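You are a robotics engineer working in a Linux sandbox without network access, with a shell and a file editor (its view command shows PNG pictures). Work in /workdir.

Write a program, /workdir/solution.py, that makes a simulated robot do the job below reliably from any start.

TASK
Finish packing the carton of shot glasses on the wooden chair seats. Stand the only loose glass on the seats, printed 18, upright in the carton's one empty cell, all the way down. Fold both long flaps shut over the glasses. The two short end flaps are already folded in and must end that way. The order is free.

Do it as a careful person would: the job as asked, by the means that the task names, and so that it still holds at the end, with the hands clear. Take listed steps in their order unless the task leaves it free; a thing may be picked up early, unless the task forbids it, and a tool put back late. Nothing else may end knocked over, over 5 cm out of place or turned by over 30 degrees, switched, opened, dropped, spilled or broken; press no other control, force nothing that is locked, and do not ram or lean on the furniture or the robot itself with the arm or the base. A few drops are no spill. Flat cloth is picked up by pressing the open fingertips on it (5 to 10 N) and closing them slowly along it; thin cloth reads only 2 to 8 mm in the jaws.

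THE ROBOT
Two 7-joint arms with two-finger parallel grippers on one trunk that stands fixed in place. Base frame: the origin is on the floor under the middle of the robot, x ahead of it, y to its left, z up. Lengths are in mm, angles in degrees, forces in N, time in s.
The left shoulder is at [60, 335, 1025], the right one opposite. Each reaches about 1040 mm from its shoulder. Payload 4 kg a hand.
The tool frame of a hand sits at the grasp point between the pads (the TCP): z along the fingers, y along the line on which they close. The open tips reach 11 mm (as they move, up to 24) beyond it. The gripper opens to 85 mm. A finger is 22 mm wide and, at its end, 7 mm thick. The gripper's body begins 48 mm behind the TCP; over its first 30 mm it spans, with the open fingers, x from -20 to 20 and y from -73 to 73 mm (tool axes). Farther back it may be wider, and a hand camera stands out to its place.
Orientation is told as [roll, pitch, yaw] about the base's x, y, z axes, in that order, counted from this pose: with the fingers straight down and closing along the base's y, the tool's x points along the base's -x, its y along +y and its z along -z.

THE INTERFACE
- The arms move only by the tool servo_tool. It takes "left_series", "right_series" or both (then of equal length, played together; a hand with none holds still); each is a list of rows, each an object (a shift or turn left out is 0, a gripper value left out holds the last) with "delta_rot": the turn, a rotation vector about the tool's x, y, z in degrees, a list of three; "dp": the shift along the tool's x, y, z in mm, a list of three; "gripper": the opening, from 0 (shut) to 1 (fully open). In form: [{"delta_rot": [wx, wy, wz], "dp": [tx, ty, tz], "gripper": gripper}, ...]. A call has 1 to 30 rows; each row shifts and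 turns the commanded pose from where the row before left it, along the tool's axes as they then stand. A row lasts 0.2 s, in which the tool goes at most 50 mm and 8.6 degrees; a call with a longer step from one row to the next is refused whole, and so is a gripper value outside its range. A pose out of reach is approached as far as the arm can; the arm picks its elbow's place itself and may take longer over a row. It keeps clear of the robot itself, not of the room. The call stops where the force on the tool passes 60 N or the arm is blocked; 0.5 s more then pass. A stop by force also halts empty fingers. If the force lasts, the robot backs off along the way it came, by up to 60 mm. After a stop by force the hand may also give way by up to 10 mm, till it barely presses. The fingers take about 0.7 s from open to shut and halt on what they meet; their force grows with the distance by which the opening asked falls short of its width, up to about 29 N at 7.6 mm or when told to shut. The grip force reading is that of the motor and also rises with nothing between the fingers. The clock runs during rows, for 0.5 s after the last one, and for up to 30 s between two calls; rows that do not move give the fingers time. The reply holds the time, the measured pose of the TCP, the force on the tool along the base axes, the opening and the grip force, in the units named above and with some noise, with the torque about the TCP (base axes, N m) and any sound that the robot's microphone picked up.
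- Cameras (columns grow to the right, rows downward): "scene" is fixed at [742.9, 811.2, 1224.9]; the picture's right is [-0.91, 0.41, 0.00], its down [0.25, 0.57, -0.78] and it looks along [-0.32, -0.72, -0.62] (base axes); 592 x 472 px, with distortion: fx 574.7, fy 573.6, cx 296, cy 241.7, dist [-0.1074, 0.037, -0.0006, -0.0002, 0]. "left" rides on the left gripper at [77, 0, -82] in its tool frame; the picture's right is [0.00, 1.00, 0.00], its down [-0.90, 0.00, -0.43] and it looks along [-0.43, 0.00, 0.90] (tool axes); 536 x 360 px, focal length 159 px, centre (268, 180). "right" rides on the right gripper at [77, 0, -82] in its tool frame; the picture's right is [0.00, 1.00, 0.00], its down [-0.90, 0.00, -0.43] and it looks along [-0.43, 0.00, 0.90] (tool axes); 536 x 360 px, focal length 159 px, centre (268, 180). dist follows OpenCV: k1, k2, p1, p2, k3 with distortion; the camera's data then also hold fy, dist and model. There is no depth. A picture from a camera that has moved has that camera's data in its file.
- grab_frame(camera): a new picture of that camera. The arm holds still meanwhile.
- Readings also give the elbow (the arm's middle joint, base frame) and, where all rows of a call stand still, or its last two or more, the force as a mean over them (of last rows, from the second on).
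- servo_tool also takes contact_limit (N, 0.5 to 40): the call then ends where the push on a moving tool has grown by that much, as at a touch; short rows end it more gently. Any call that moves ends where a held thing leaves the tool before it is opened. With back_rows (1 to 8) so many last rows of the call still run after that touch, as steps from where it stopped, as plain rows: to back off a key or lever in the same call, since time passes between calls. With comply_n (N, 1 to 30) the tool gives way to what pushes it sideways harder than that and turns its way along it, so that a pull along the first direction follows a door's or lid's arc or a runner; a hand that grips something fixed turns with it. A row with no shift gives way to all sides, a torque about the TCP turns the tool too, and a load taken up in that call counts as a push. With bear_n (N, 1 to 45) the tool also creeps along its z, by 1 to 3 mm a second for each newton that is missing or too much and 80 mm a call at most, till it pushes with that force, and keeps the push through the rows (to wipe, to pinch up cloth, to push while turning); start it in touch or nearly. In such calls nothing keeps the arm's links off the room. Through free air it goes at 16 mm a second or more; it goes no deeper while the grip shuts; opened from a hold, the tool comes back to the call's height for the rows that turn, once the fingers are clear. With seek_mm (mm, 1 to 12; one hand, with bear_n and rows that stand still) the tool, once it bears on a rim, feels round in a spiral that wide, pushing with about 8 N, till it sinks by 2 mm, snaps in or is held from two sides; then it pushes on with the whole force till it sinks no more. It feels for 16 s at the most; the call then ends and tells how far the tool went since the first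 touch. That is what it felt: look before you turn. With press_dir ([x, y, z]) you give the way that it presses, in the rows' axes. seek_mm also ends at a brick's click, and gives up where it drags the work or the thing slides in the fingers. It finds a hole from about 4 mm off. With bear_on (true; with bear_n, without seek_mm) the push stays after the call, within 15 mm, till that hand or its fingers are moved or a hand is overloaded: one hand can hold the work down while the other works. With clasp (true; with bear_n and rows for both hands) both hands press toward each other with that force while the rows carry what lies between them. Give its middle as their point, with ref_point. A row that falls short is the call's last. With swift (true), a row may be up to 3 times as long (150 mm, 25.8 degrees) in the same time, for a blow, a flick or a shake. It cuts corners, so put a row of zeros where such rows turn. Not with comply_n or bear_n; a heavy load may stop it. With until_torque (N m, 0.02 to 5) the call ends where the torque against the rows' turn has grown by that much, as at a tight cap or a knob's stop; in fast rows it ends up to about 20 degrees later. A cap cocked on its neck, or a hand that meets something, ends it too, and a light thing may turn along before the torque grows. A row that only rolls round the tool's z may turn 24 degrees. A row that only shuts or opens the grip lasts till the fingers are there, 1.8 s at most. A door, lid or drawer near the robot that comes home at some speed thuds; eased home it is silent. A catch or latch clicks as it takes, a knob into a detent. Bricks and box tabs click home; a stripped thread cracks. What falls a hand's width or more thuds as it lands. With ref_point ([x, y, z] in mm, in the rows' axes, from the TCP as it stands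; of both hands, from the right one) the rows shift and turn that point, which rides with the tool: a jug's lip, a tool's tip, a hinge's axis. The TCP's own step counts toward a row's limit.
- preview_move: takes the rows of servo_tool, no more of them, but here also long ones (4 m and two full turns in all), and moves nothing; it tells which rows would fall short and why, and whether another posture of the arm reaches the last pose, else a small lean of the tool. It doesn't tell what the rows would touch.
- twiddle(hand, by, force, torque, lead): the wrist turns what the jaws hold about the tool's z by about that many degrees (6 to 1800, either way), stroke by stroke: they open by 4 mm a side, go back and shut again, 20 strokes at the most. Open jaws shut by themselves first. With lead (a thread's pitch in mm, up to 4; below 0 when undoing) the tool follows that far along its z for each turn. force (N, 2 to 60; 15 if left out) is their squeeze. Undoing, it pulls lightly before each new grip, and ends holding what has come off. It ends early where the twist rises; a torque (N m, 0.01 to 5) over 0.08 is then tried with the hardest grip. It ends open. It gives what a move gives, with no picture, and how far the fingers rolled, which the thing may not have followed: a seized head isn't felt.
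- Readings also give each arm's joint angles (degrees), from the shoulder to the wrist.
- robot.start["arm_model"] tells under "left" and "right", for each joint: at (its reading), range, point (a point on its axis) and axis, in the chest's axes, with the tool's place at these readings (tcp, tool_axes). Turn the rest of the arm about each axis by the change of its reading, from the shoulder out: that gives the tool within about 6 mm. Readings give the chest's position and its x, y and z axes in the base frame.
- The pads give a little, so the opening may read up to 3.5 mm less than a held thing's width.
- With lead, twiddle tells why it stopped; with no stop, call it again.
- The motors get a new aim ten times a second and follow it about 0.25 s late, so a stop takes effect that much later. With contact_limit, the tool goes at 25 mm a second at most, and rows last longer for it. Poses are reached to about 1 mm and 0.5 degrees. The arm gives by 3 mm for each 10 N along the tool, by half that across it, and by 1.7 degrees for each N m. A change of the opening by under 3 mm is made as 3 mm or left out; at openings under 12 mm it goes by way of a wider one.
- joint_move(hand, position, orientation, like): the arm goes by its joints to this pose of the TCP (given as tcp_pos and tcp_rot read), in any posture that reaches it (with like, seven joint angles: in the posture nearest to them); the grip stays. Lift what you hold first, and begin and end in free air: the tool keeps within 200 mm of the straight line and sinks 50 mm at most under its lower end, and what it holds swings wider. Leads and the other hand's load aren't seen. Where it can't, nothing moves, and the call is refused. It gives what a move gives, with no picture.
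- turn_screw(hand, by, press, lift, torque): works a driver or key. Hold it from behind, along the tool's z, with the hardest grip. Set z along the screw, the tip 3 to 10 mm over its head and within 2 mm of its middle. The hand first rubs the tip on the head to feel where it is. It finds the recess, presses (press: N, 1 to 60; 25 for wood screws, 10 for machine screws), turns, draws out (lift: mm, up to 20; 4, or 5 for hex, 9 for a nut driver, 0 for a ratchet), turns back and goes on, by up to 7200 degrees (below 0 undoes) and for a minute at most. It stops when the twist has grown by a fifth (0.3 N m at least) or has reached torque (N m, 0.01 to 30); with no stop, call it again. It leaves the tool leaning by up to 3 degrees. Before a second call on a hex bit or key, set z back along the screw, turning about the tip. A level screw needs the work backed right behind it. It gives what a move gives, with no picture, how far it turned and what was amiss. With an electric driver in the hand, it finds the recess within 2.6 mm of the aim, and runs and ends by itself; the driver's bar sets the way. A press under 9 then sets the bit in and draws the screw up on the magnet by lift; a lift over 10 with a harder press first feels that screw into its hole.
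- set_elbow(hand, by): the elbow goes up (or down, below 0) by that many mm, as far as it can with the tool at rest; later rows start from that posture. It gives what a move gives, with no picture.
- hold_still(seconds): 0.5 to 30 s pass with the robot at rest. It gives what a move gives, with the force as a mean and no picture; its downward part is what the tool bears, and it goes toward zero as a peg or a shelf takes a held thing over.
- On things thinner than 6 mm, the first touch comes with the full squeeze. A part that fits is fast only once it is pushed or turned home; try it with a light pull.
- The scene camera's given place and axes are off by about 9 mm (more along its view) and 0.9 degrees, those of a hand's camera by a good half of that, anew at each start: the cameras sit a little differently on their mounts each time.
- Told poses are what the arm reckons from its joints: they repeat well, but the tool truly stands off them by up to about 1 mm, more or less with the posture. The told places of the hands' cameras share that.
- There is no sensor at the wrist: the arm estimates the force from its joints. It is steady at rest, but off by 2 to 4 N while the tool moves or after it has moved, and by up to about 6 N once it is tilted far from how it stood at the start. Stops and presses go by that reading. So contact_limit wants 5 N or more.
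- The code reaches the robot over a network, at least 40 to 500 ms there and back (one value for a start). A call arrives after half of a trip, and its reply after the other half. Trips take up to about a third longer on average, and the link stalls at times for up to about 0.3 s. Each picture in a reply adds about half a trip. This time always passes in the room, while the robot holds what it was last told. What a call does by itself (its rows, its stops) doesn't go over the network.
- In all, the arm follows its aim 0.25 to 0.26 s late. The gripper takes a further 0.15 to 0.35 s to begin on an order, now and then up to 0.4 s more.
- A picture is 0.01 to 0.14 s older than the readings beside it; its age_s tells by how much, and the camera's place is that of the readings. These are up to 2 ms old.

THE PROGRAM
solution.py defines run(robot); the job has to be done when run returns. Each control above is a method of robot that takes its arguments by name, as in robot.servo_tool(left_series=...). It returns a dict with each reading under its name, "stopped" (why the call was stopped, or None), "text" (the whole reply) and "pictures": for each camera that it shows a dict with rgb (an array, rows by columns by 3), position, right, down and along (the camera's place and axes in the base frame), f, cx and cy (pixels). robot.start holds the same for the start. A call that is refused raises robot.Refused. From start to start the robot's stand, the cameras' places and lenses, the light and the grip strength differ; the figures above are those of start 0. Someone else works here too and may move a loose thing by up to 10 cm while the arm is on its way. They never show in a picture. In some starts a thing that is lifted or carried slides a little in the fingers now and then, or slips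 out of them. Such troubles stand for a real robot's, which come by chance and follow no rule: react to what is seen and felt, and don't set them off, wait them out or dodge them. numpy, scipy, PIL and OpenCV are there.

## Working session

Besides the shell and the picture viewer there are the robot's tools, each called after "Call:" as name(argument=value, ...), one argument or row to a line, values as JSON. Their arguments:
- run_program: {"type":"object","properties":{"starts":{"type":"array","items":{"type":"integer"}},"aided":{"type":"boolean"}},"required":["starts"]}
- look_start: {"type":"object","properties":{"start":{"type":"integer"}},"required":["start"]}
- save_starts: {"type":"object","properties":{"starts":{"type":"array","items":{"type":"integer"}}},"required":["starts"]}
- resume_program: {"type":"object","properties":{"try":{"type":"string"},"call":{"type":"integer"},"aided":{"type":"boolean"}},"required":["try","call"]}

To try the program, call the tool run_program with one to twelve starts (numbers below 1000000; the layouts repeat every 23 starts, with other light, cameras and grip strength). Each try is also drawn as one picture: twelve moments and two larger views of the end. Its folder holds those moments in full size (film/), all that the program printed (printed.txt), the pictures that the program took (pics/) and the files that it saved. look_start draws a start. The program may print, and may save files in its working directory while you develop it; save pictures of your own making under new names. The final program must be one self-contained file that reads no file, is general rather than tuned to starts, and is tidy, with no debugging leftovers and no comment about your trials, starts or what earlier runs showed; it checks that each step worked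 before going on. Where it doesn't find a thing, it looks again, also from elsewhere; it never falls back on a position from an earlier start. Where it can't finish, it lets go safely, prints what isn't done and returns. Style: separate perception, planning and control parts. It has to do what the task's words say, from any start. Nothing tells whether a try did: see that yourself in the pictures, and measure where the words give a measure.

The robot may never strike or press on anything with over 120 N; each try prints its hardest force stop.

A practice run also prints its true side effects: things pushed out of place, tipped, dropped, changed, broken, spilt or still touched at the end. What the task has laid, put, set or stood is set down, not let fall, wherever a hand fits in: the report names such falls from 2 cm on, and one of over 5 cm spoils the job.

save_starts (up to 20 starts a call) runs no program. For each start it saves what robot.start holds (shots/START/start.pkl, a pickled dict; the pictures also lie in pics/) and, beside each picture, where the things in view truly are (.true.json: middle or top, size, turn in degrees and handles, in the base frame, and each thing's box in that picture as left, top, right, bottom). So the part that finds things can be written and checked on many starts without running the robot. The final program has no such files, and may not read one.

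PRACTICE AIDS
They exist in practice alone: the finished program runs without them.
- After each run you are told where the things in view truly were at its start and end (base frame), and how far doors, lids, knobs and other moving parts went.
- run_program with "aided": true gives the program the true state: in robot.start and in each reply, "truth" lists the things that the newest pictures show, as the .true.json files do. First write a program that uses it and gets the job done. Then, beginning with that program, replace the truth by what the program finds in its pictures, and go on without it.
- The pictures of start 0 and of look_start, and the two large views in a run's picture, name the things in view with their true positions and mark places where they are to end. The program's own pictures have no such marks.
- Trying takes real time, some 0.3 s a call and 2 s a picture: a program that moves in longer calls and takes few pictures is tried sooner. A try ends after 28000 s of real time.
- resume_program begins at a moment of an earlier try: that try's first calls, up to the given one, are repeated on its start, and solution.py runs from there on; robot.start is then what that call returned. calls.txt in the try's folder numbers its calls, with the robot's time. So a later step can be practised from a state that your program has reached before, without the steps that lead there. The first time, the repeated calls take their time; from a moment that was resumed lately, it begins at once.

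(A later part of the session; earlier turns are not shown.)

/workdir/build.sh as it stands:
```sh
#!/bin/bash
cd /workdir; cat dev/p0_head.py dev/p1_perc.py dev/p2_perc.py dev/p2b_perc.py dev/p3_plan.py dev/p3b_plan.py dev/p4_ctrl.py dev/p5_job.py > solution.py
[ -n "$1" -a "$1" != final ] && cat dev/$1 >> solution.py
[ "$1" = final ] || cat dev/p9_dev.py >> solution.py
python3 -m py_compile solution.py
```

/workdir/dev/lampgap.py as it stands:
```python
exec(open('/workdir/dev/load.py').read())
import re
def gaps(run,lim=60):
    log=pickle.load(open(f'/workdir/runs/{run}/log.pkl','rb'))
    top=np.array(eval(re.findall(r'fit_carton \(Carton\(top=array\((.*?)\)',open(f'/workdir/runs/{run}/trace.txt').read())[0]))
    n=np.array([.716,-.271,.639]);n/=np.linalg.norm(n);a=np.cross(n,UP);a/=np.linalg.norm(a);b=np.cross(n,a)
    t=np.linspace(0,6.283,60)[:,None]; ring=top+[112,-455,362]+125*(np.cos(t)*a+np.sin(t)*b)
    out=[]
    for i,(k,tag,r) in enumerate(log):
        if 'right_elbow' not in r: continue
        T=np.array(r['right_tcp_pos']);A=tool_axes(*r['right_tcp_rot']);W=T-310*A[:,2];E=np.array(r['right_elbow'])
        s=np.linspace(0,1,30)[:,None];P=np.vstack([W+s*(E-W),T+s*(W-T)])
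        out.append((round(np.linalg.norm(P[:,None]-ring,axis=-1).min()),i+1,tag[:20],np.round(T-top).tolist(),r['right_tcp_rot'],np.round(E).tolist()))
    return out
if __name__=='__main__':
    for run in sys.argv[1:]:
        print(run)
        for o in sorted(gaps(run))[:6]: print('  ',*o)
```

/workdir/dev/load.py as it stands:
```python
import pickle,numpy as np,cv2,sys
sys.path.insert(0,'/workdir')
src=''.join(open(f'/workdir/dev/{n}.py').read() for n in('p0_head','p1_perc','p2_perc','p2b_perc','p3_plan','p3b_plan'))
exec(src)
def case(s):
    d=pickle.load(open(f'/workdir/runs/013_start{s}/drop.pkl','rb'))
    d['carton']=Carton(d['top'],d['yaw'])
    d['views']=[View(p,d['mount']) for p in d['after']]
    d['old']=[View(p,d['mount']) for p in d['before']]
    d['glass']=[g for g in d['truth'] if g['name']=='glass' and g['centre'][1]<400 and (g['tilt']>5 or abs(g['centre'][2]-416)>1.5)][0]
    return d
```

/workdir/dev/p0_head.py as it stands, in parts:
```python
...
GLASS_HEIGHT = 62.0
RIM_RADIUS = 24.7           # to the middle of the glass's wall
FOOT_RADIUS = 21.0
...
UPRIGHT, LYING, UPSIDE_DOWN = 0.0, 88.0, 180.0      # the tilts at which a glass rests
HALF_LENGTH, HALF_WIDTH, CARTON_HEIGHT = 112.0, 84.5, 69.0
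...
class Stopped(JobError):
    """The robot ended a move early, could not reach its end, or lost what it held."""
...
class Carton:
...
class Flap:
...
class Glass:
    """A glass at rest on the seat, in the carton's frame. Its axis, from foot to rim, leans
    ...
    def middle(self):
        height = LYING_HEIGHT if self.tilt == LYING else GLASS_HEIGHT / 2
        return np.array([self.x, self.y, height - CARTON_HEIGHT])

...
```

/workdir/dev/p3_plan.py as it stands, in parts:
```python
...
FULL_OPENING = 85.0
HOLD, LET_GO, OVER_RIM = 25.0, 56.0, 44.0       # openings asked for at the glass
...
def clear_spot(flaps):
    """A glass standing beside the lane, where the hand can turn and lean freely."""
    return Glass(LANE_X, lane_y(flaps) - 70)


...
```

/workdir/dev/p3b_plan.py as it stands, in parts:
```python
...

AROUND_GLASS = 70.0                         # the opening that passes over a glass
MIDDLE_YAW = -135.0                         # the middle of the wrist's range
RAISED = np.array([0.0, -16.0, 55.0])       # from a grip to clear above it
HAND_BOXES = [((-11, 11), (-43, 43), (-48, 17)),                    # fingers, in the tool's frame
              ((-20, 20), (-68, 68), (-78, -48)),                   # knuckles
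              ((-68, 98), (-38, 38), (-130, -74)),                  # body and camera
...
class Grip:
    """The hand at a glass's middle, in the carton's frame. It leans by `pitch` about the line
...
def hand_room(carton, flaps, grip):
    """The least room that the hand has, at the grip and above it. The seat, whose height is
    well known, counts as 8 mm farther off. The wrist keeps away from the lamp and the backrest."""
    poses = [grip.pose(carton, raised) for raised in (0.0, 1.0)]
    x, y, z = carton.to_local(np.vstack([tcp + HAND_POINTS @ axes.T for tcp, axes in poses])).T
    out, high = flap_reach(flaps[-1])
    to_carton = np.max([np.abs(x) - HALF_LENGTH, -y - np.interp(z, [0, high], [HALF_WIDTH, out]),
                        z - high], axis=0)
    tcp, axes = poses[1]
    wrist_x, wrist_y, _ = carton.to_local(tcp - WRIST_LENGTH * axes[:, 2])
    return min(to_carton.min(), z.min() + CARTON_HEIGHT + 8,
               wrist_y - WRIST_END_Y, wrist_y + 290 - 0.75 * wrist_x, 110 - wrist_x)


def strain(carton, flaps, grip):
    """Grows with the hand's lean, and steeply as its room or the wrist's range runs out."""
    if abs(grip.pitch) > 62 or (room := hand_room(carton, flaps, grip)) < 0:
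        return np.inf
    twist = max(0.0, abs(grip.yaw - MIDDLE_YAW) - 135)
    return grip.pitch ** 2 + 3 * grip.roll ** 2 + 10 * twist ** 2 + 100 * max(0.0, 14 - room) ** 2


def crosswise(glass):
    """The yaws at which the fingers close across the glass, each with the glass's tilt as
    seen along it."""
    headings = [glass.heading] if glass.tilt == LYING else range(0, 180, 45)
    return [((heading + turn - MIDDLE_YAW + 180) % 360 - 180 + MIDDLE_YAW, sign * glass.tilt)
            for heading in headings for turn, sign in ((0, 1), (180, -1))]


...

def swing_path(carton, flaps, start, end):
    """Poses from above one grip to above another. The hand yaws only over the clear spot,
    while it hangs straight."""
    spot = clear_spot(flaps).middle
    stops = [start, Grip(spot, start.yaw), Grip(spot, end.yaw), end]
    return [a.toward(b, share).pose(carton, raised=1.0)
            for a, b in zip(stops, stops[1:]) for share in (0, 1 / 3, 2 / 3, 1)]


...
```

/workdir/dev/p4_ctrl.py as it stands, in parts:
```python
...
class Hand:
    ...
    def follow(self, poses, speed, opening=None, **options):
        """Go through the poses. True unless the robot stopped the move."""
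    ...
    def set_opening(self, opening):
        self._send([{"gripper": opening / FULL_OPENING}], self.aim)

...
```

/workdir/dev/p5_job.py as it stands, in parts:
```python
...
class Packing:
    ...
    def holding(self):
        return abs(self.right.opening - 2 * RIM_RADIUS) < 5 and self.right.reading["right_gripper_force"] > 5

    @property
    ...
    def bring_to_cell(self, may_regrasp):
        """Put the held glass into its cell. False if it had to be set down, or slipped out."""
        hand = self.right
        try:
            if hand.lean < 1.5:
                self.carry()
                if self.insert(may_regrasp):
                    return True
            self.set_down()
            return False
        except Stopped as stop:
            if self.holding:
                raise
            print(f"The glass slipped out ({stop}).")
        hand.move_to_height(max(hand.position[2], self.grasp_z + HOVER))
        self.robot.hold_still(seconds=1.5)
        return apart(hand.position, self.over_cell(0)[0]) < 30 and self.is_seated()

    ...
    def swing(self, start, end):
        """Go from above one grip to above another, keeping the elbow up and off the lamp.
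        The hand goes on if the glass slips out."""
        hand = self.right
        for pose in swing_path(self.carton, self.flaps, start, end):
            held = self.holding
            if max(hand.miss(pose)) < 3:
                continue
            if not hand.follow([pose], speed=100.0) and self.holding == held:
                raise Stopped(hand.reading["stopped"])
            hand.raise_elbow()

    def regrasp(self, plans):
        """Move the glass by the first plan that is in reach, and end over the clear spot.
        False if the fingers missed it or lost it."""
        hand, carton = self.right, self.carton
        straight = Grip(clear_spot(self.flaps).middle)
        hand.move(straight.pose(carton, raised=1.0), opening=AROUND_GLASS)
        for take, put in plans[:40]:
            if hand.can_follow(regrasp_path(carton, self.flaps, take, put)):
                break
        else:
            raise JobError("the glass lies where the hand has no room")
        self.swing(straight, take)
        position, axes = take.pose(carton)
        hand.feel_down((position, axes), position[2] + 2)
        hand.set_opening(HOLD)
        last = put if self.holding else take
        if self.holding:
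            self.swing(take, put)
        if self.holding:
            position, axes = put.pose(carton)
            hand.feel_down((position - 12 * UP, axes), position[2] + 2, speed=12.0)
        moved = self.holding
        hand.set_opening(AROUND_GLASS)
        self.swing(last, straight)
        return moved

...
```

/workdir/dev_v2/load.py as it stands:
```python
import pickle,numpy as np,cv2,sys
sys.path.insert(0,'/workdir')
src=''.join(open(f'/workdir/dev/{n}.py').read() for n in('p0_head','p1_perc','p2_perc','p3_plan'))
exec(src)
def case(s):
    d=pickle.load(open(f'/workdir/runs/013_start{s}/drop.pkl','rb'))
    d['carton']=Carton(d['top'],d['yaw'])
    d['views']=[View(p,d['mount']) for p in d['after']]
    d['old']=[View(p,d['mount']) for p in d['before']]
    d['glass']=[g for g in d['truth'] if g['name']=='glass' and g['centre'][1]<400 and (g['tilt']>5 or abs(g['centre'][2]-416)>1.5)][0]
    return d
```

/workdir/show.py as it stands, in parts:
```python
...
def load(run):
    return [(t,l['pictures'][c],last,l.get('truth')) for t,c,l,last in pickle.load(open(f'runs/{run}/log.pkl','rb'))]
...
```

Call:
run_program(
  starts=[3,8,9,10,11,12],
  aided=true,
)

```text
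start 3: the program ran to its end; ended at 199 s after 130 calls; force stops 0; side effects: none; picture: runs/023_start3/film.png
truly, at the start (base frame, mm): glass middle [490.0, -250.0, 413.0], turned 180.0 degrees; carton B second row middle cell top [513.0, 70.0, 385.0], turned 180.0 degrees; carton b wide flap middle [540.0, -32.0, 499.0], turned to 112.0 degrees (shut 0.0, open 170.0); carton b narrow flap middle [540.0, 166.0, 483.0], turned to 112.0 degrees (shut 0.0, open 170.0); ring light head middle [652.0, -385.0, 813.0], turned to 0.0 degrees (shut -55.0, open 8.0); carton b near dust flap middle [449.0, 70.0, 450.0], turned to -0.0 degrees (shut 0.0, open 125.0); glass middle [513.0, 125.0, 416.0], turned 37.0 degrees; glass middle [458.0, 125.0, 416.0], turned 120.0 degrees; glass middle [568.0, 125.0, 416.0], turned -109.0 degrees; carton b far dust flap middle [631.0, 70.0, 450.0], turned to -0.0 degrees (shut 0.0, open 125.0); divider middle [540.0, 70.0, 413.0], turned 180.0 degrees; glass middle [458.0, 70.0, 416.0], turned -144.0 degrees; glass middle [623.0, 125.0, 416.0], turned 33.0 degrees; glass middle [568.0, 70.0, 416.0], turned -118.0 degrees; carton middle [540.0, 70.0, 416.0], turned 180.0 degrees; glass middle [623.0, 70.0, 416.0], turned 96.0 degrees
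truly, at the end (base frame, mm): glass middle [504.0, -38.0, 406.0], turned -101.0 degrees; carton B second row middle cell top [513.0, 70.0, 385.0], turned 180.0 degrees; carton b wide flap middle [540.0, -32.0, 499.0], turned to 112.0 degrees (shut 0.0, open 170.0); carton b narrow flap middle [540.0, 166.0, 483.0], turned to 112.0 degrees (shut 0.0, open 170.0); ring light head middle [652.0, -385.0, 813.0], turned to 0.1 degrees (shut -55.0, open 8.0); carton b near dust flap middle [449.0, 70.0, 450.0], turned to -0.0 degrees (shut 0.0, open 125.0); glass middle [458.0, 125.0, 416.0], turned 120.0 degrees; glass middle [458.0, 15.0, 416.0], turned -18.0 degrees; glass middle [513.0, 125.0, 416.0], turned 37.0 degrees; glass middle [513.0, 15.0, 416.0], turned -173.0 degrees; glass middle [568.0, 125.0, 416.0], turned -109.0 degrees; glass middle [568.0, 15.0, 416.0], turned -115.0 degrees; right wooden chair middle [660.0, -289.0, 495.0], turned 178.0 degrees; smallest bag pack middle [733.0, 275.0, 438.0]; glass middle [458.0, 70.0, 416.0], turned -144.0 degrees; short bag pack middle [720.0, 270.0, 422.0], turned -94.0 degrees
truly, parts that move: carton b wide flap turns from 0 (shut) to 170 (open) degrees: 112 at the start, 112 to 112 on the way, 112 at the end; carton b narrow flap turns from 0 (shut) to 170 (open) degrees: 112 at the start, 112 to 112 on the way, 112 at the end; ring light head turns from -55 (shut) to 8 (open) degrees: 0 at the start, 0 to 0.1 on the way, 0.1 at the end; carton b near dust flap turns from 0 (shut) to 125 (open) degrees: -0 at the start, -0 to -0 on the way, -0 at the end; carton b far dust flap turns from 0 (shut) to 125 (open) degrees: -0 at the start, -0 to -0 on the way, -0 at the end; ring light power button slides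 from 0 (shut) to 2 (open) mm: -0 at the start, -0 to -0 on the way, -0 at the end
laid Glass(x=-71.09458997605836, y=-279.975784684076, tilt=88.0, heading=54.8218004577177)
Stopped: stopped in row 1 (right hand): the held thing left the tool; the commanded pose is now the measured one.
Not done: the glass is not in its cell; the long flaps are not both shut.

start 8: the program crashed; ended at 98 s after 69 calls; force stops 0; side effects: none; picture: runs/023_start8/film.png
truly, at the start (base frame, mm): glass middle [490.0, -200.0, 413.0], turned 180.0 degrees; carton B second row middle cell top [513.0, 120.0, 385.0], turned 180.0 degrees; carton b wide flap middle [540.0, 18.0, 499.0], turned to 112.0 degrees (shut 0.0, open 170.0); carton b narrow flap middle [540.0, 216.0, 483.0], turned to 112.0 degrees (shut 0.0, open 170.0); ring light head middle [652.0, -335.0, 813.0], turned to 0.0 degrees (shut -55.0, open 8.0); carton b near dust flap middle [449.0, 120.0, 450.0], turned to -0.0 degrees (shut 0.0, open 125.0); glass middle [458.0, 175.0, 416.0], turned 120.0 degrees; glass middle [513.0, 175.0, 416.0], turned 37.0 degrees; glass middle [568.0, 175.0, 416.0], turned -109.0 degrees; glass middle [458.0, 120.0, 416.0], turned -144.0 degrees; divider middle [540.0, 120.0, 413.0], turned 180.0 degrees; carton b far dust flap middle [631.0, 120.0, 450.0], turned to -0.0 degrees (shut 0.0, open 125.0); carton middle [540.0, 120.0, 416.0], turned 180.0 degrees; glass middle [568.0, 120.0, 416.0], turned -118.0 degrees; glass middle [623.0, 175.0, 416.0], turned 33.0 degrees; glass middle [458.0, 65.0, 416.0], turned -18.0 degrees
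truly, at the end (base frame, mm): glass middle [494.0, -169.0, 406.0], turned -80.0 degrees; carton B second row middle cell top [513.0, 120.0, 385.0], turned 180.0 degrees; carton b wide flap middle [540.0, 18.0, 499.0], turned to 112.0 degrees (shut 0.0, open 170.0); carton b narrow flap middle [540.0, 216.0, 483.0], turned to 112.0 degrees (shut 0.0, open 170.0); ring light power button middle [634.0, -322.0, 406.0], slid to -0.0 (shut 0.0, open 2.0); right wooden chair middle [660.0, -239.0, 495.0], turned 178.0 degrees; glass middle [513.0, 65.0, 416.0], turned -173.0 degrees; glass middle [458.0, 65.0, 416.0], turned -18.0 degrees; ring light middle [678.0, -309.0, 556.0], turned 180.0 degrees; glass middle [568.0, 65.0, 416.0], turned -115.0 degrees; glass middle [623.0, 65.0, 416.0], turned -33.0 degrees; carton b near dust flap middle [449.0, 120.0, 450.0], turned to -0.0 degrees (shut 0.0, open 125.0); glass middle [458.0, 120.0, 416.0], turned -144.0 degrees; divider middle [540.0, 120.0, 413.0], turned 180.0 degrees; carton middle [540.0, 120.0, 416.0], turned 180.0 degrees; glass middle [568.0, 120.0, 416.0], turned -118.0 degrees
truly, parts that move: carton b wide flap turns from 0 (shut) to 170 (open) degrees: 112 at the start, 112 to 112 on the way, 112 at the end; carton b narrow flap turns from 0 (shut) to 170 (open) degrees: 112 at the start, 112 to 112 on the way, 112 at the end; ring light head turns from -55 (shut) to 8 (open) degrees: 0 at the start, 0 to 0 on the way, 0 at the end; carton b near dust flap turns from 0 (shut) to 125 (open) degrees: -0 at the start, -0 to -0 on the way, -0 at the end; carton b far dust flap turns from 0 (shut) to 125 (open) degrees: -0 at the start, -0 to -0 on the way, -0 at the end; ring light power button slides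 from 0 (shut) to 2 (open) mm: -0 at the start, -0 to -0 on the way, -0 at the end
Traceback (most recent call last):
  File "solution.py", line 1309, in run
    try: _run(Spy())
         ~~~~^^^^^^^
  File "solution.py", line 1265, in run
    goal,take,put=pick(UPSIDE_DOWN)
    ^^^^^^^^^^^^^
TypeError: cannot unpack non-iterable NoneType object

start 9: the program ran to its end; ended at 307 s after 203 calls; force stops 0; side effects: none; picture: runs/023_start9/film.png
truly, at the start (base frame, mm): glass middle [490.0, -250.0, 413.0], turned 180.0 degrees; carton B second row middle cell top [513.0, 70.0, 385.0], turned 180.0 degrees; carton b wide flap middle [540.0, -32.0, 499.0], turned to 112.0 degrees (shut 0.0, open 170.0); carton b narrow flap middle [540.0, 166.0, 483.0], turned to 112.0 degrees (shut 0.0, open 170.0); ring light head middle [652.0, -385.0, 813.0], turned to 0.0 degrees (shut -55.0, open 8.0); glass middle [513.0, 15.0, 416.0], turned -173.0 degrees; glass middle [568.0, 15.0, 416.0], turned -115.0 degrees; glass middle [458.0, 15.0, 416.0], turned -18.0 degrees; carton b near dust flap middle [449.0, 70.0, 450.0], turned to -0.0 degrees (shut 0.0, open 125.0); right wooden chair middle [660.0, -289.0, 495.0], turned 178.0 degrees; glass middle [623.0, 15.0, 416.0], turned -33.0 degrees; carton b far dust flap middle [631.0, 70.0, 450.0], turned to -0.0 degrees (shut 0.0, open 125.0); divider middle [540.0, 70.0, 413.0], turned 180.0 degrees; glass middle [568.0, 70.0, 416.0], turned -118.0 degrees; ring light middle [678.0, -359.0, 556.0], turned 180.0 degrees; glass middle [458.0, 70.0, 416.0], turned -144.0 degrees
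truly, at the end (base frame, mm): glass middle [513.0, 71.0, 416.0], turned -175.0 degrees; carton B second row middle cell top [513.0, 70.0, 385.0], turned 180.0 degrees; carton b wide flap middle [540.0, 36.0, 452.0], turned to -0.0 degrees (shut 0.0, open 170.0); carton b narrow flap middle [540.0, 120.0, 452.0], turned to -0.0 degrees (shut 0.0, open 170.0); ring light head middle [652.0, -385.0, 813.0], turned to 0.2 degrees (shut -55.0, open 8.0); glass middle [645.0, 600.0, 781.0], turned -85.0 degrees; carton b near dust flap middle [449.0, 70.0, 450.0], turned to -0.0 degrees (shut 0.0, open 125.0); glass middle [458.0, 125.0, 416.0], turned 120.0 degrees; glass middle [458.0, 15.0, 416.0], turned -18.0 degrees; glass middle [513.0, 125.0, 416.0], turned 37.0 degrees; glass middle [513.0, 15.0, 416.0], turned -173.0 degrees; glass middle [568.0, 125.0, 416.0], turned -109.0 degrees; glass middle [568.0, 15.0, 416.0], turned -115.0 degrees; right wooden chair middle [660.0, -289.0, 495.0], turned 178.0 degrees; smallest bag pack middle [733.0, 275.0, 438.0]; glass middle [458.0, 70.0, 416.0], turned -144.0 degrees
truly, parts that move: carton b wide flap turns from 0 (shut) to 170 (open) degrees: 112 at the start, -0 to 112 on the way, -0 at the end; carton b narrow flap turns from 0 (shut) to 170 (open) degrees: 112 at the start, -0 to 112 on the way, -0 at the end; ring light head turns from -55 (shut) to 8 (open) degrees: 0 at the start, 0 to 0.2 on the way, 0.2 at the end; carton b near dust flap turns from 0 (shut) to 125 (open) degrees: -0 at the start, -0 to -0 on the way, -0 at the end; carton b far dust flap turns from 0 (shut) to 125 (open) degrees: -0 at the start, -0 to -0 on the way, -0 at the end; ring light power button slides from 0 (shut) to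 2 (open) mm: -0 at the start, -0 to -0 on the way, -0 at the end
laid Glass(x=-51.78225240038637, y=-261.11582137668756, tilt=88.0, heading=28.654604619711733)
Done: the glass stands in its cell and both long flaps are shut.

start 10: the program ran to its end; ended at 298 s after 188 calls; force stops 0; side effects: none; picture: runs/023_start10/film.png
truly, at the start (base frame, mm): glass middle [440.0, -200.0, 413.0], turned 180.0 degrees; carton B second row middle cell top [463.0, 120.0, 385.0], turned 180.0 degrees; carton b wide flap middle [490.0, 18.0, 499.0], turned to 112.0 degrees (shut 0.0, open 170.0); carton b narrow flap middle [490.0, 216.0, 483.0], turned to 112.0 degrees (shut 0.0, open 170.0); ring light head middle [602.0, -335.0, 813.0], turned to 0.0 degrees (shut -55.0, open 8.0); glass middle [463.0, 175.0, 416.0], turned 37.0 degrees; smallest bag pack middle [683.0, 325.0, 438.0]; glass middle [518.0, 175.0, 416.0], turned -109.0 degrees; carton b near dust flap middle [399.0, 120.0, 450.0], turned to -0.0 degrees (shut 0.0, open 125.0); glass middle [408.0, 175.0, 416.0], turned 120.0 degrees; short bag pack middle [670.0, 320.0, 422.0], turned -94.0 degrees; glass middle [573.0, 175.0, 416.0], turned 33.0 degrees; carton b far dust flap middle [581.0, 120.0, 450.0], turned to -0.0 degrees (shut 0.0, open 125.0); medium bag pack middle [660.0, 317.0, 406.0], turned -88.0 degrees; right wooden chair middle [610.0, -239.0, 495.0], turned 178.0 degrees; left wooden chair middle [628.0, 184.0, 495.0], turned 178.0 degrees
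truly, at the end (base frame, mm): glass middle [462.0, 121.0, 416.0], turned 150.0 degrees; carton b wide flap middle [490.0, 86.0, 452.0], turned to -0.0 degrees (shut 0.0, open 170.0); carton b narrow flap middle [490.0, 170.0, 452.0], turned to -0.0 degrees (shut 0.0, open 170.0); ring light head middle [602.0, -335.0, 813.0], turned to 0.2 degrees (shut -55.0, open 8.0); carton b near dust flap middle [399.0, 120.0, 450.0], turned to -0.0 degrees (shut 0.0, open 125.0); glass middle [408.0, 65.0, 416.0], turned -18.0 degrees; glass middle [408.0, 175.0, 416.0], turned 120.0 degrees; glass middle [463.0, 65.0, 416.0], turned -173.0 degrees; glass middle [463.0, 175.0, 416.0], turned 37.0 degrees; glass middle [518.0, 65.0, 416.0], turned -115.0 degrees; glass middle [518.0, 175.0, 416.0], turned -109.0 degrees; right wooden chair middle [610.0, -239.0, 495.0], turned 178.0 degrees; glass middle [408.0, 120.0, 416.0], turned -144.0 degrees; smallest bag pack middle [683.0, 325.0, 438.0]; glass middle [573.0, 65.0, 416.0], turned -33.0 degrees; ring light middle [628.0, -309.0, 556.0], turned 180.0 degrees
truly, parts that move: carton b wide flap turns from 0 (shut) to 170 (open) degrees: 112 at the start, -0 to 112 on the way, -0 at the end; carton b narrow flap turns from 0 (shut) to 170 (open) degrees: 112 at the start, -0 to 112 on the way, -0 at the end; ring light head turns from -55 (shut) to 8 (open) degrees: 0 at the start, 0 to 0.2 on the way, 0.2 at the end; carton b near dust flap turns from 0 (shut) to 125 (open) degrees: -0 at the start, -0 to -0 on the way, -0 at the end; carton b far dust flap turns from 0 (shut) to 125 (open) degrees: -0 at the start, -0 to -0 on the way, -0 at the end; ring light power button slides from 0 (shut) to 2 (open) mm: -0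 at the start, -0 to -0 on the way, -0 at the end
laid Glass(x=-0.2869197972018611, y=-251.0604559441059, tilt=88.0, heading=-174.4880523189672)
Done: the glass stands in its cell and both long flaps are shut.

start 11: the program ran to its end; ended at 291 s after 191 calls; force stops 0; side effects: none; picture: runs/023_start11/film.png
truly, at the start (base frame, mm): glass middle [490.0, -200.0, 413.0], turned 180.0 degrees; carton B second row middle cell top [513.0, 120.0, 385.0], turned 180.0 degrees; carton b wide flap middle [540.0, 18.0, 499.0], turned to 112.0 degrees (shut 0.0, open 170.0); carton b narrow flap middle [540.0, 216.0, 483.0], turned to 112.0 degrees (shut 0.0, open 170.0); ring light head middle [652.0, -335.0, 813.0], turned to 0.0 degrees (shut -55.0, open 8.0); right wooden chair middle [660.0, -239.0, 495.0], turned 178.0 degrees; ring light middle [678.0, -309.0, 556.0], turned 180.0 degrees; glass middle [513.0, 65.0, 416.0], turned -173.0 degrees; carton b near dust flap middle [449.0, 120.0, 450.0], turned to -0.0 degrees (shut 0.0, open 125.0); glass middle [568.0, 65.0, 416.0], turned -115.0 degrees; ring light power button middle [634.0, -322.0, 406.0], slid to -0.0 (shut 0.0, open 2.0); glass middle [458.0, 65.0, 416.0], turned -18.0 degrees; glass middle [623.0, 65.0, 416.0], turned -33.0 degrees; glass middle [458.0, 175.0, 416.0], turned 120.0 degrees; carton b far dust flap middle [631.0, 120.0, 450.0], turned to -0.0 degrees (shut 0.0, open 125.0); glass middle [513.0, 175.0, 416.0], turned 37.0 degrees
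truly, at the end (base frame, mm): glass middle [512.0, 120.0, 416.0], turned -123.0 degrees; carton B second row middle cell top [513.0, 120.0, 385.0], turned 180.0 degrees; carton b wide flap middle [540.0, 86.0, 452.0], turned to -0.0 degrees (shut 0.0, open 170.0); carton b narrow flap middle [540.0, 170.0, 452.0], turned to -0.0 degrees (shut 0.0, open 170.0); ring light head middle [652.0, -335.0, 813.0], turned to 0.1 degrees (shut -55.0, open 8.0); carton b near dust flap middle [449.0, 120.0, 450.0], turned to -0.0 degrees (shut 0.0, open 125.0); glass middle [715.0, 650.0, 781.0], turned -73.0 degrees; glass middle [458.0, 175.0, 416.0], turned 120.0 degrees; glass middle [458.0, 65.0, 416.0], turned -18.0 degrees; glass middle [513.0, 175.0, 416.0], turned 37.0 degrees; glass middle [513.0, 65.0, 416.0], turned -173.0 degrees; glass middle [568.0, 175.0, 416.0], turned -109.0 degrees; glass middle [568.0, 65.0, 416.0], turned -115.0 degrees; right wooden chair middle [660.0, -239.0, 495.0], turned 178.0 degrees; smallest bag pack middle [733.0, 325.0, 438.0]; glass middle [458.0, 120.0, 416.0], turned -144.0 degrees
truly, parts that move: carton b wide flap turns from 0 (shut) to 170 (open) degrees: 112 at the start, -0 to 112 on the way, -0 at the end; carton b narrow flap turns from 0 (shut) to 170 (open) degrees: 112 at the start, -0 to 112 on the way, -0 at the end; ring light head turns from -55 (shut) to 8 (open) degrees: 0 at the start, 0 to 0.1 on the way, 0.1 at the end; carton b near dust flap turns from 0 (shut) to 125 (open) degrees: -0 at the start, -0 to -0 on the way, -0 at the end; ring light power button slides from 0 (shut) to 2 (open) mm: -0 at the start, -0 to -0 on the way, -0 at the end; carton b far dust flap turns from 0 (shut) to 125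 (open) degrees: -0 at the start, -0 to -0 on the way, -0 at the end
laid Glass(x=-21.47923920506141, y=-209.56213604567307, tilt=88.0, heading=173.030571857825)
Done: the glass stands in its cell and both long flaps are shut.

start 12: the program ran to its end; ended at 330 s after 194 calls; force stops 0; side effects: none; picture: runs/023_start12/film.png
truly, at the start (base frame, mm): glass middle [440.0, -200.0, 413.0], turned 180.0 degrees; carton B second row middle cell top [463.0, 120.0, 385.0], turned 180.0 degrees; carton b wide flap middle [490.0, 18.0, 499.0], turned to 112.0 degrees (shut 0.0, open 170.0); carton b narrow flap middle [490.0, 216.0, 483.0], turned to 112.0 degrees (shut 0.0, open 170.0); ring light head middle [602.0, -335.0, 813.0], turned to 0.0 degrees (shut -55.0, open 8.0); right wooden chair middle [610.0, -239.0, 495.0], turned 178.0 degrees; ring light middle [628.0, -309.0, 556.0], turned 180.0 degrees; glass middle [595.0, 650.0, 781.0], turned -85.0 degrees; glass middle [665.0, 650.0, 781.0], turned -73.0 degrees; ring light power button middle [584.0, -322.0, 406.0], slid to -0.0 (shut 0.0, open 2.0); glass middle [573.0, 65.0, 416.0], turned -33.0 degrees; carton b far dust flap middle [581.0, 120.0, 450.0], turned to -0.0 degrees (shut 0.0, open 125.0); glass middle [518.0, 65.0, 416.0], turned -115.0 degrees; smallest bag pack middle [683.0, 325.0, 438.0]; glass middle [463.0, 65.0, 416.0], turned -173.0 degrees; carton b near dust flap middle [399.0, 120.0, 450.0], turned to -0.0 degrees (shut 0.0, open 125.0)
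truly, at the end (base frame, mm): glass middle [464.0, 120.0, 416.0], turned -180.0 degrees; carton b wide flap middle [490.0, 86.0, 452.0], turned to -0.0 degrees (shut 0.0, open 170.0); carton b narrow flap middle [490.0, 170.0, 452.0], turned to -0.0 degrees (shut 0.0, open 170.0); ring light head middle [602.0, -335.0, 813.0], turned to 0.1 degrees (shut -55.0, open 8.0); glass middle [595.0, 650.0, 781.0], turned -85.0 degrees; carton b near dust flap middle [399.0, 120.0, 450.0], turned to -0.0 degrees (shut 0.0, open 125.0); glass middle [665.0, 650.0, 781.0], turned -73.0 degrees; glass middle [408.0, 175.0, 416.0], turned 120.0 degrees; glass middle [408.0, 65.0, 416.0], turned -18.0 degrees; glass middle [463.0, 175.0, 416.0], turned 37.0 degrees; glass middle [463.0, 65.0, 416.0], turned -173.0 degrees; glass middle [518.0, 175.0, 416.0], turned -109.0 degrees; glass middle [518.0, 65.0, 416.0], turned -115.0 degrees; right wooden chair middle [610.0, -239.0, 495.0], turned 178.0 degrees; smallest bag pack middle [683.0, 325.0, 438.0]; glass middle [408.0, 120.0, 416.0], turned -144.0 degrees
truly, parts that move: carton b wide flap turns from 0 (shut) to 170 (open) degrees: 112 at the start, -0 to 112 on the way, -0 at the end; carton b narrow flap turns from 0 (shut) to 170 (open) degrees: 112 at the start, -0 to 112 on the way, -0 at the end; ring light head turns from -55 (shut) to 8 (open) degrees: 0 at the start, 0 to 0.1 on the way, 0.1 at the end; ring light power button slides from 0 (shut) to 2 (open) mm: -0 at the start, -0 to -0 on the way, -0 at the end; carton b far dust flap turns from 0 (shut) to 125 (open) degrees: -0 at the start, -0 to -0 on the way, -0 at the end; carton b near dust flap turns from 0 (shut) to 125 (open) degrees: -0 at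 the start, -0 to -0 on the way, -0 at the end
laid Glass(x=5.6846473407034495, y=-210.3609118727431, tilt=88.0, heading=-159.41741996703772)
Done: the glass stands in its cell and both long flaps are shut.
```

```bash
cd /workdir; tail -32 runs/023_start3/trace.txt | cut -c1-260; python3 dev/lampgap.py 023_start{3,9,10,11,12} | cut -c1-150 | grep -A1 start; grep -h "find_fallen" runs/023_start{9,10,11,12}/trace.txt | sed 's/np.float64//g'
```

```text
103 move<look_from<seek_glass<pack_glass 153.4 r [494.3, -214.2, 490.3] [0.2, 0.0, -110.6] F [0.0, -0.3, 0.6] o 85.0 0.2  []
104 pic look_from<seek_glass<pack_glass
   = find_loose_glass None
105 move<look_from<seek_glass<pack_glass 156.6 r [494.0, -214.5, 490.6] [0.1, -0.1, 160.0] F [-0.8, -0.9, -0.1] o 85.0 0.0  []
106 pic look_from<seek_glass<pack_glass
   = find_loose_glass None
107 move<look_from<seek_glass<pack_glass 161.5 r [494.3, -214.3, 490.7] [-0.2, -0.2, -50.3] F [-0.2, -0.4, 0.7] o 85.0 0.2  []
108 pic look_from<seek_glass<pack_glass
   = find_loose_glass None
   = find_fallen_glass Glass(x=np.float64(-66.76000000000006), y=np.float64(-276.2400000000001), tilt=88.0, heading=np.float64(55.0))
109 move<regrasp<w<pack_glass 168.6 r [494.2, -230.7, 480.0] [-0.1, -0.1, -0.1] F [-0.2, -0.8, 1.8] o 70.0 0.0  []
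110 preview every row is in reach
111 swing<regrasp<w<pack_glass 170.4 r [493.8, -230.5, 479.8] [-0.2, -0.1, -42.0] F [-0.5, -0.9, 0.3] o 70.0 0.0  []
112 raise_elbow<swing<regrasp<w<pack_glass 171.2 r [493.9, -230.5, 479.9] [-0.2, -0.1, -41.9] F [-0.7, -0.7, 0.3] o 70.0 0.1  []
113 swing<regrasp<w<pack_glass 173.0 r [493.9, -230.3, 480.1] [0.0, 0.0, -83.6] F [-0.9, -0.3, 0.4] o 70.0 0.0  []
114 raise_elbow<swing<regrasp<w<pack_glass 173.8 r [494.0, -230.2, 480.1] [0.0, -0.1, -83.7] F [-1.3, -0.3, 0.2] o 70.0 0.2  []
115 swing<regrasp<w<pack_glass 175.6 r [493.5, -230.1, 480.0] [-0.2, 0.0, -125.1] F [-0.1, -1.2, 0.2] o 70.0 0.1  []
116 raise_elbow<swing<regrasp<w<pack_glass 176.4 r [493.4, -230.3, 480.0] [-0.2, 0.0, -125.0] F [-0.1, -1.2, 0.2] o 70.0 0.1  []
117 swing<regrasp<w<pack_glass 177.2 r [487.5, -227.5, 478.1] [-0.1, 0.0, -125.0] F [0.4, -1.6, 0.7] o 70.0 0.0  []
118 raise_elbow<swing<regrasp<w<pack_glass 178.1 r [486.7, -227.5, 478.1] [-0.2, 0.0, -125.0] F [0.1, -1.9, 0.5] o 70.0 0.0  []
119 swing<regrasp<w<pack_glass 178.9 r [479.5, -224.7, 475.6] [-0.2, 0.0, -125.4] F [-0.6, -1.4, 1.0] o 70.0 0.0  []
120 raise_elbow<swing<regrasp<w<pack_glass 179.8 r [479.3, -224.8, 475.5] [-0.2, 0.0, -125.5] F [-0.7, -1.3, 1.1] o 70.0 0.1  []
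121 swing<regrasp<w<pack_glass 180.5 r [471.9, -221.9, 473.3] [-0.2, -0.1, -125.5] F [0.9, -0.9, 0.7] o 70.0 0.0  []
122 raise_elbow<swing<regrasp<w<pack_glass 181.4 r [472.3, -222.0, 473.5] [-0.2, 0.0, -125.5] F [0.9, -0.9, 0.7] o 70.0 0.0  []
123 feel_down<regrasp<w<pack_glass 185.1 r [472.5, -205.1, 417.7] [-0.2, 0.0, -125.5] F [-0.5, -1.7, 1.4] o 70.0 0.1  []
124 set_opening<regrasp<w<pack_glass 186.9 r [472.7, -205.2, 417.9] [-0.1, 0.0, -125.5] F [-0.4, -1.6, 1.5] o 47.6 44.7  []
125 swing<regrasp<w<pack_glass 188.5 r [472.3, -221.8, 473.9] [0.0, 0.1, -125.0] F [0.2, -0.7, 0.3] o 25.2 0.1 stopped in row 3 (right hand): the held thing left the tool; the commanded pose  []
126 raise_elbow<swing<regrasp<w<pack_glass 189.3 r [472.2, -221.8, 473.8] [0.0, 0.1, -125.0] F [0.4, -0.6, 0.3] o 25.2 0.1  []
127 swing<regrasp<w<pack_glass 190.0 r [478.2, -224.3, 476.1] [0.0, 0.1, -125.0] F [-0.7, 0.1, -0.4] o 25.2 0.0 stopped in row 1 (right hand): the held thing left the tool; the commanded pose  []
128 move<leave_seat<withdraw 196.5 r [495.2, -144.4, 751.9] [0.2, 0.0, -0.3] F [-1.4, -0.3, 0.6] o 25.2 0.0  []
129 move<withdraw 197.7 r [459.7, -170.2, 752.5] [0.2, -0.2, -0.3] F [0.2, -0.3, 0.5] o 25.2 0.0  []
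130 move<withdraw 198.6 l [461.1, 310.0, 751.2] [-0.1, 0.0, 0.0] F [0.4, 0.9, 0.0] o 85.0 0.0  []
023_start3
   113 71 swing<regrasp<w [-47.0, -298.0, 29.0] [0.3, 0.0, -101.7] [477.0, -359.0, 1074.0]
--
023_start9
   121 73 swing<regrasp<w [-45.0, -300.0, 29.0] [-0.1, 0.2, 0.2] [475.0, -314.0, 1092.0]
--
023_start10
   103 47 swing<regrasp<w [-34.0, -288.0, 27.0] [-0.1, 15.1, -174.5] [480.0, -306.0, 1043.0]
--
023_start11
   109 49 swing<regrasp<w [-45.0, -298.0, 29.0] [-0.2, -0.1, -94.6] [478.0, -312.0, 1073.0]
--
023_start12
   78 1 move<survey [97.0, -263.0, 273.0] [0.0, 0.0, 0.0] [425.0, -322.0, 1235.0]
   = find_fallen_glass Glass(x=(-51.959999999999994), y=(-261.91999999999996), tilt=88.0, heading=(28.0))
   = find_fallen_glass Glass(x=(-2.2800000000000185), y=(-249.31999999999996), tilt=88.0, heading=(185.0))
   = find_fallen_glass Glass(x=(-21.199999999999942), y=(-208.35999999999996), tilt=88.0, heading=(175.0))
   = find_fallen_glass Glass(x=(4.159999999999982), y=(-212.56), tilt=88.0, heading=(202.0))
```

```bash
cd /workdir && python3 - <<'E'
import pickle
log=pickle.load(open('/workdir/runs/023_start3/log.pkl','rb'))
for i in (124,125,126,127):
    k,tag,r=log[i]
    print(i+1,[l for l in r['text'].split('\n') if not l.startswith(('left','right_','chest','time'))])
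    print([ (g['centre'],g['tilt']) for g in r.get('truth',[]) if g['name']=='glass' and g['centre'][1]<0])
E
grep -n -A12 "def after_slip" dev_v2/p5_job.py; grep -l "left the" runs/*/trace.txt; grep -h -A2 "held thing left" runs/01[0-7]*/trace.txt | cut -c1-150
```

```text
125 ["right joints allow a turn about the tool's z of: [290.0, -210.0]", 'stopped in row 3 (right hand): the held thing left the tool; the commanded pose is now the measured one']
[([511.0, -120.0, 406.0], 88)]
126 ['right hand out of reach, approached as far as the arm can: row 1']
[([504.0, -38.0, 406.0], 88)]
127 ["right joints allow a turn about the tool's z of: [290.0, -210.0]", 'stopped in row 1 (right hand): the held thing left the tool; the commanded pose is now the measured one']
[([504.0, -38.0, 406.0], 88)]
128 ["right joints allow a turn about the tool's z of: [360.0, -70.0]"]
[([504.0, -38.0, 406.0], 88)]
224:    def after_slip(self):
225-        """Draw the empty fingers away from the fallen glass. Gives its place if it shows."""
226-        hand = self.right
227-        hand.move_to_height(max(hand.position[2], self.grasp_z + HOVER), opening=FULL_OPENING)
228-        hand.robot.hold_still(seconds=1.5)
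229-        if hand.position[2] > self.carton.top[2] + 110:
230-            return None
231-        return find_loose_glass(self.look(), self.carton, hand.position, 150)
232-
233-    # ---- The flaps
234-
235-    def measure_flaps(self):
236-        views = [self.look_from(pose) for pose in survey_poses(self.carton)[1::-1]]
runs/010_start1/trace.txt
runs/010_start2/trace.txt
runs/013_start5/trace.txt
runs/014_start1/trace.txt
runs/015_start1/trace.txt
runs/016_start0/trace.txt
runs/017_start1/trace.txt
runs/017_start5/trace.txt
runs/023_start3/trace.txt
22 move<<module> 33.9 r [478.9, -245.5, 469.0] [-0.1, -10.6, 0.1] F [0.2, -0.5, 0.5] o 24.9 0.3 stopped in row 9 (right hand): the held thing left the
--
62 move<carry<pack_glass 88.8 r [506.3, 31.8, 638.5] [-0.2, 0.3, -26.7] F [1.2, 0.9, 0.2] o 24.8 0.1 stopped in row 6 (right hand): the held thing lef
63 move<move_to_height<after_slip<pack_glass 90.6 r [506.5, 31.7, 638.6] [-0.3, 0.3, -26.7] F [1.1, 0.7, 0.9] o 84.8 0.1  []
64 after_slip<pack_glass 92.7 r [506.5, 31.7, 638.6] [-0.3, 0.3, -26.7] F [1.2, 0.7, 0.9] o 84.8 0.0  []
--
33 move<leave_seat 51.0 r [494.0, -93.3, 476.6] [0.0, 0.1, -0.3] F [-0.5, 0.4, 0.4] o 24.8 0.0 stopped in row 8 (right hand): the held thing left the 
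34 <module><_run_code<_run_module_as_main 53.8 r [494.0, -93.3, 476.7] [0.1, 0.0, -0.3] F [-1.2, 0.1, 0.2] o 24.8 0.0  []
35 move<move_to_height 56.0 r [493.4, -94.2, 638.2] [-0.1, 0.1, -0.2] F [0.4, -0.3, 0.3] o 85.3 0.1  []
--
25 move<leave_seat<carry<pack_glass 98.1 r [445.6, -92.6, 507.6] [-0.1, -0.1, 0.0] F [0.9, 0.0, -0.1] o 25.6 0.1 stopped in row 4 (right hand): the he
26 move<move_to_height<after_slip<pack_glass 99.7 r [445.9, -92.2, 507.6] [-0.1, 0.0, 0.0] F [1.3, -0.1, 0.4] o 85.1 0.0  []
27 after_slip<pack_glass 101.8 r [445.9, -92.2, 507.6] [-0.1, 0.0, 0.0] F [1.1, 0.1, 0.3] o 85.1 0.0  []
--
34 move<leave_seat<carry<pack_glass 110.6 r [445.7, -93.7, 626.1] [-0.1, -0.1, 0.0] F [-1.5, 0.4, -0.4] o 25.3 0.0 stopped in row 12 (right hand): the
35 move<move_to_height<after_slip<pack_glass 112.2 r [445.6, -93.9, 625.9] [-0.1, 0.0, -0.1] F [-1.5, 0.3, -0.5] o 85.1 0.0  []
36 after_slip<pack_glass 114.3 r [445.6, -93.9, 625.9] [-0.1, 0.0, -0.1] F [-1.4, 0.3, -0.6] o 85.1 0.2  []
--
25 move<leave_seat<carry<pack_glass 100.1 r [446.0, -92.4, 609.0] [-0.1, -0.2, 0.2] F [0.2, -0.4, -0.9] o 25.6 0.1 stopped in row 11 (right hand): the
26 move<move_to_height<after_slip<pack_glass 101.8 r [446.3, -92.4, 608.9] [-0.1, -0.2, 0.2] F [0.3, -0.3, -0.9] o 85.1 0.0  []
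27 after_slip<pack_glass 103.9 r [446.3, -92.4, 608.9] [-0.1, -0.2, 0.2] F [0.3, -0.3, -0.9] o 85.1 0.2  []
--
112 move<regrasp 272.6 r [494.5, -230.3, 479.6] [-0.1, 0.1, -6.0] F [1.6, 0.7, -0.4] o 25.5 0.1 stopped in row 7 (right hand): the held thing left the
--
181 move<swing<regrasp 264.7 r [500.5, -192.8, 472.7] [-0.2, 11.9, 92.5] F [1.0, 0.3, -1.3] o 24.9 0.0 stopped in row 3 (right hand): the held thing l
--
114 move<swing<regrasp 171.1 r [488.3, -144.5, 477.3] [-5.9, -1.7, -159.8] F [-0.4, 1.1, 0.3] o 24.8 0.2 stopped in row 1 (right hand): the held thing
```

View /workdir/runs/023_start3/film.png

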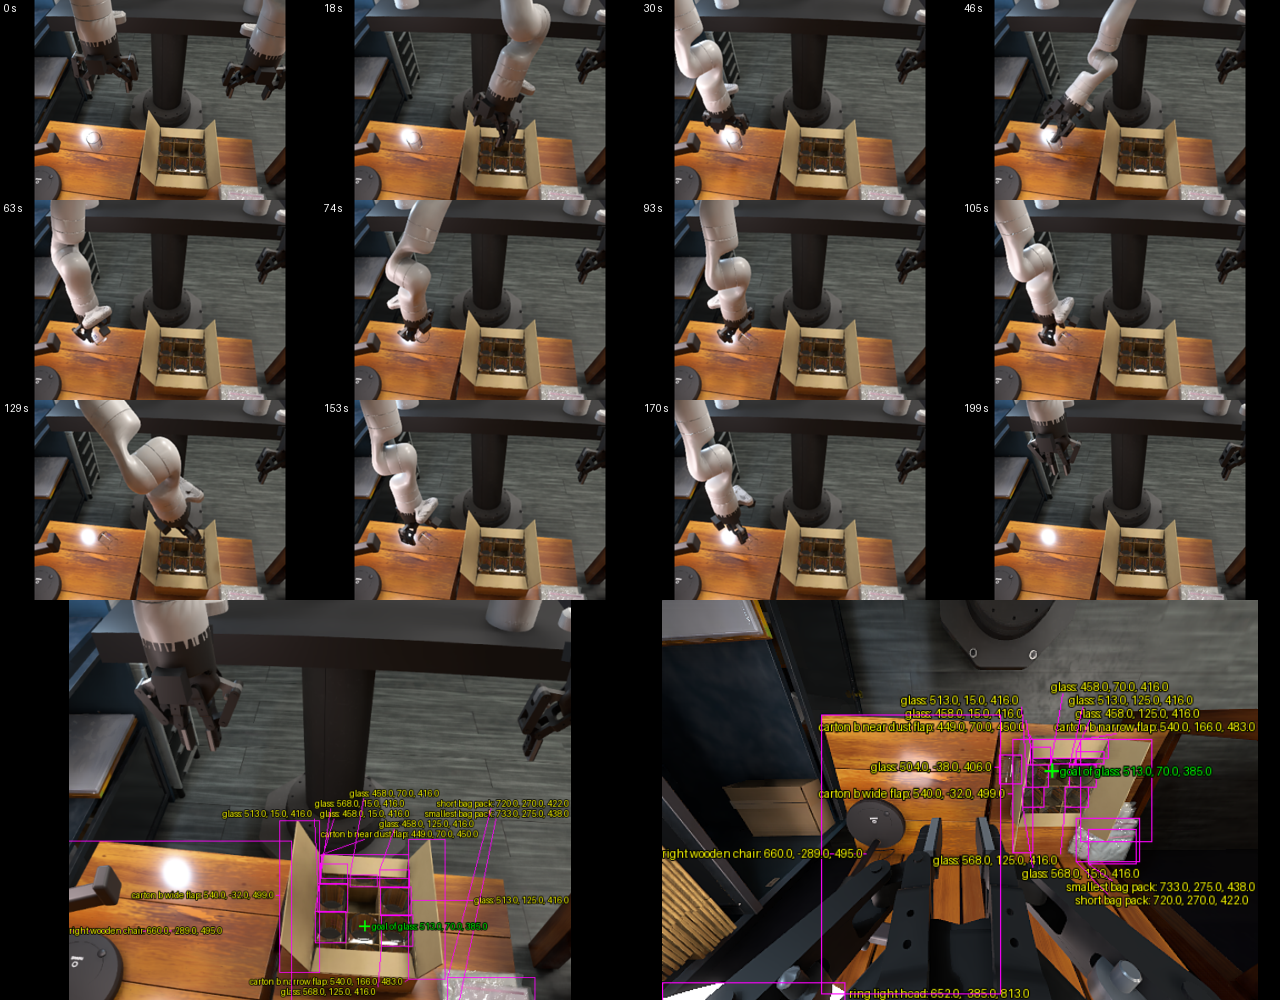

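```bash
cd /workdir && python3 - <<'E'
s=open('dev/p3b_plan.py').read()
s=s.replace('''AROUND_GLASS = 70.0                         # the opening that passes over a glass
''','')
s=s.replace("((-11, 11), (-43, 43), (-48, 17)),  ","((-11, 11), (-50, 50), (-48, 17)),  ").replace("(-68, 68), (-78, -48)","(-73, 73), (-78, -48)")
s=s.replace('''    """The least room that the hand has, at the grip and above it. The seat, whose height is
    well known, counts as 8 mm farther off. The wrist keeps away from the lamp and the backrest."""''','''    """The least room that the hand has, at the grip and above it. The seat, whose height is
    well known, and the flap, which gives way, count as farther off than they are. The wrist
    keeps away from the lamp and the backrest."""''')
s=s.replace("[HALF_WIDTH, out]),","[HALF_WIDTH, out - 15]),")
a=s.index('def crosswise('); b=s.index('def swing_path')
s=s[:a]+'''def wrist_yaw(yaw):
    return (yaw - MIDDLE_YAW + 180) % 360 - 180 + MIDDLE_YAW


def crosswise(glass):
    """The yaws at which the fingers close across the glass, each with the glass's tilt as
    seen along it."""
    headings = [glass.heading] if glass.tilt == LYING else range(0, 180, 45)
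    return [(wrist_yaw(heading + turn), sign * glass.tilt)
            for heading in headings for turn, sign in ((0, 1), (180, -1))]


def regrasp_plans(carton, flaps, glass):
    """Pairs of grips, the easiest first, that take the glass and put it on the clear spot:
    upright, or else lying, at best with its rim toward the robot, to be stood up next.
    A glass that lies along the carton's wall has to be taken by its ends."""
    spot = clear_spot(flaps)
    goals = [(spot, 0)] + [(replace(spot, tilt=LYING, heading=heading), detour)
                           for heading, detour in ((180, 12000), (135, 12000), (0, 30000), (-45, 30000))]
    options = []
    for (yaw, tilt), pitch in product(crosswise(glass), range(-60, 61, 6)):
        takes = [Grip(glass.middle, yaw, roll, pitch)
                 for roll in ((0, -10, 10, -20, 20) if glass.tilt == LYING else (0,))]
        take = min(takes, key=lambda grip: strain(carton, flaps, grip))
        for goal, detour in goals:
            for goal_yaw, goal_tilt in crosswise(goal):
                put = Grip(goal.middle, goal_yaw, 0.0, (pitch + goal_tilt - tilt + 180) % 360 - 180)
                options.append((take, put, detour))
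        if glass.tilt == LYING:
            goal, detour = goals[1]
            options.append((Grip(glass.middle, wrist_yaw(yaw + 90), 0.0, pitch),
                            Grip(goal.middle, wrist_yaw(yaw + 90 + goal.heading - glass.heading)),
                            detour + 8000))
    costs = [detour + strain(carton, flaps, take) + strain(carton, flaps, put)
             for take, put, detour in options]
    return [options[i][:2] for i in np.argsort(costs) if costs[i] < np.inf]


'''+s[b:]
open('dev/p3b_plan.py','w').write(s)

s=open('dev/p5_job.py').read()
s=s.replace("AROUND_GLASS","FULL_OPENING")
s=s.replace('''        return abs(self.right.opening - 2 * RIM_RADIUS) < 5 and self.right.reading["right_gripper_force"] > 5
''','''        squeezes = self.right.reading["right_gripper_force"] > 5
        return squeezes and 2 * FOOT_RADIUS < self.right.opening < GLASS_HEIGHT + 3
''')
s=s.replace('''            print(f"The glass slipped out ({stop}).")
''','''            print(f"The glass slipped out ({stop}).")
        hand.set_opening(LET_GO)
''')
s=s.replace('''            if not hand.follow([pose], speed=100.0) and self.holding == held:
                raise Stopped(hand.reading["stopped"])
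''','''            if not hand.follow([pose], speed=100.0):
                if self.holding == held:
                    raise Stopped(hand.reading["stopped"])
                print("The glass slipped out.")
                hand.set_opening(FULL_OPENING)
''')
open('dev/p5_job.py','w').write(s)
E
./build.sh; cat > dev/t_cover.py <<'E'
exec(open('/workdir/dev/load.py').read())
from multiprocessing import Pool
c=Carton(np.array([490,120,451.]),0.); fl={-1:Flap(-1,100,112),1:Flap(1,66.5,112)}
def code(g):
    P=[p for p in regrasp_plans(c,fl,g) if -308<p[0].yaw<40]
    if not P: return '.'
    a,b=P[0]
    if g.tilt==LYING and abs((a.yaw-g.heading)%180-90)<1: return 'e'
    return 'U' if b.middle[2]>-40 else 'l'
if __name__=='__main__':
  with Pool(8) as p:
    for y in (-109,-116,-125,-135,-150,-170,-200,-280,-380):
        row=[]
        for x in (-90,-40,20,90):
            gs=[Glass(x,y,LYING,h) for h in range(-180,180,20)]+[Glass(x,y),Glass(x,y,UPSIDE_DOWN)]
            ok=[g.tilt!=LYING or -y-84.5>=31*abs(np.sin(np.radians(g.heading)))+22*abs(np.cos(np.radians(g.heading))) for g in gs]
            r=p.map(code,gs); r=[k if o else ' ' for k,o in zip(r,ok)]
            row.append(''.join(r[:-2])+'|'+''.join(r[-2:]))
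        print(y,'   '.join(row))
E
nproc; time python3 dev/t_cover.py
```

```text
2
-109 e        e        |Ul   e        e        |Ul   .        .        |..   .        .        |..
-116 e.      ee.      e|Ul   e.      ee.      e|..   ..      ...      .|..   ..      ...      .|..
-125 e.UUUUUeee.lllllee|Ul   e..UUUl.ee..llll.e|Ul   ...UUU..e...lll..e|..   ...UU.......ll....|..
-135 eUUUUUUleeelllllle|Ul   eUUUUUlleelllllele|Ul   .UUUUllle.llllleee|Ul   .UUUU.ee..llll.ee.|Ul
-150 UUUUUUlllleeelelll|Ul   UUUUUlllllllellell|Ul   UUUUUllllelllllell|Ul   UUUUUlellllllllell|Ul
-170 UUUUllllUllleeellU|Ul   UUUUllllllleeeellU|Ul   UUUUllllllleelellU|Ul   UUUUllllllllllellU|Ul
-200 UUUlllllUUUlllllUU|Ul   UUUlllllllllellllU|Ul   UUUlllllllleellllU|Ul   UUUlllllllllellllU|Ul
-280 UUllllllllUUUUUUUU|Ul   UUllllllllUUUUUUUU|Ul   UUlllllllllllUUUUU|Ul   UUlllellllllllUUUU|Ul
-380 UllelllellUUUUUUUU|Ul   UllellllellUUUUUUU|Ul   UllelllleelUUUUUUU|Ul   UeeellllleeeUUUUUU|Ul
real	2m54.853s
user	5m26.865s
sys	0m0.330s
```

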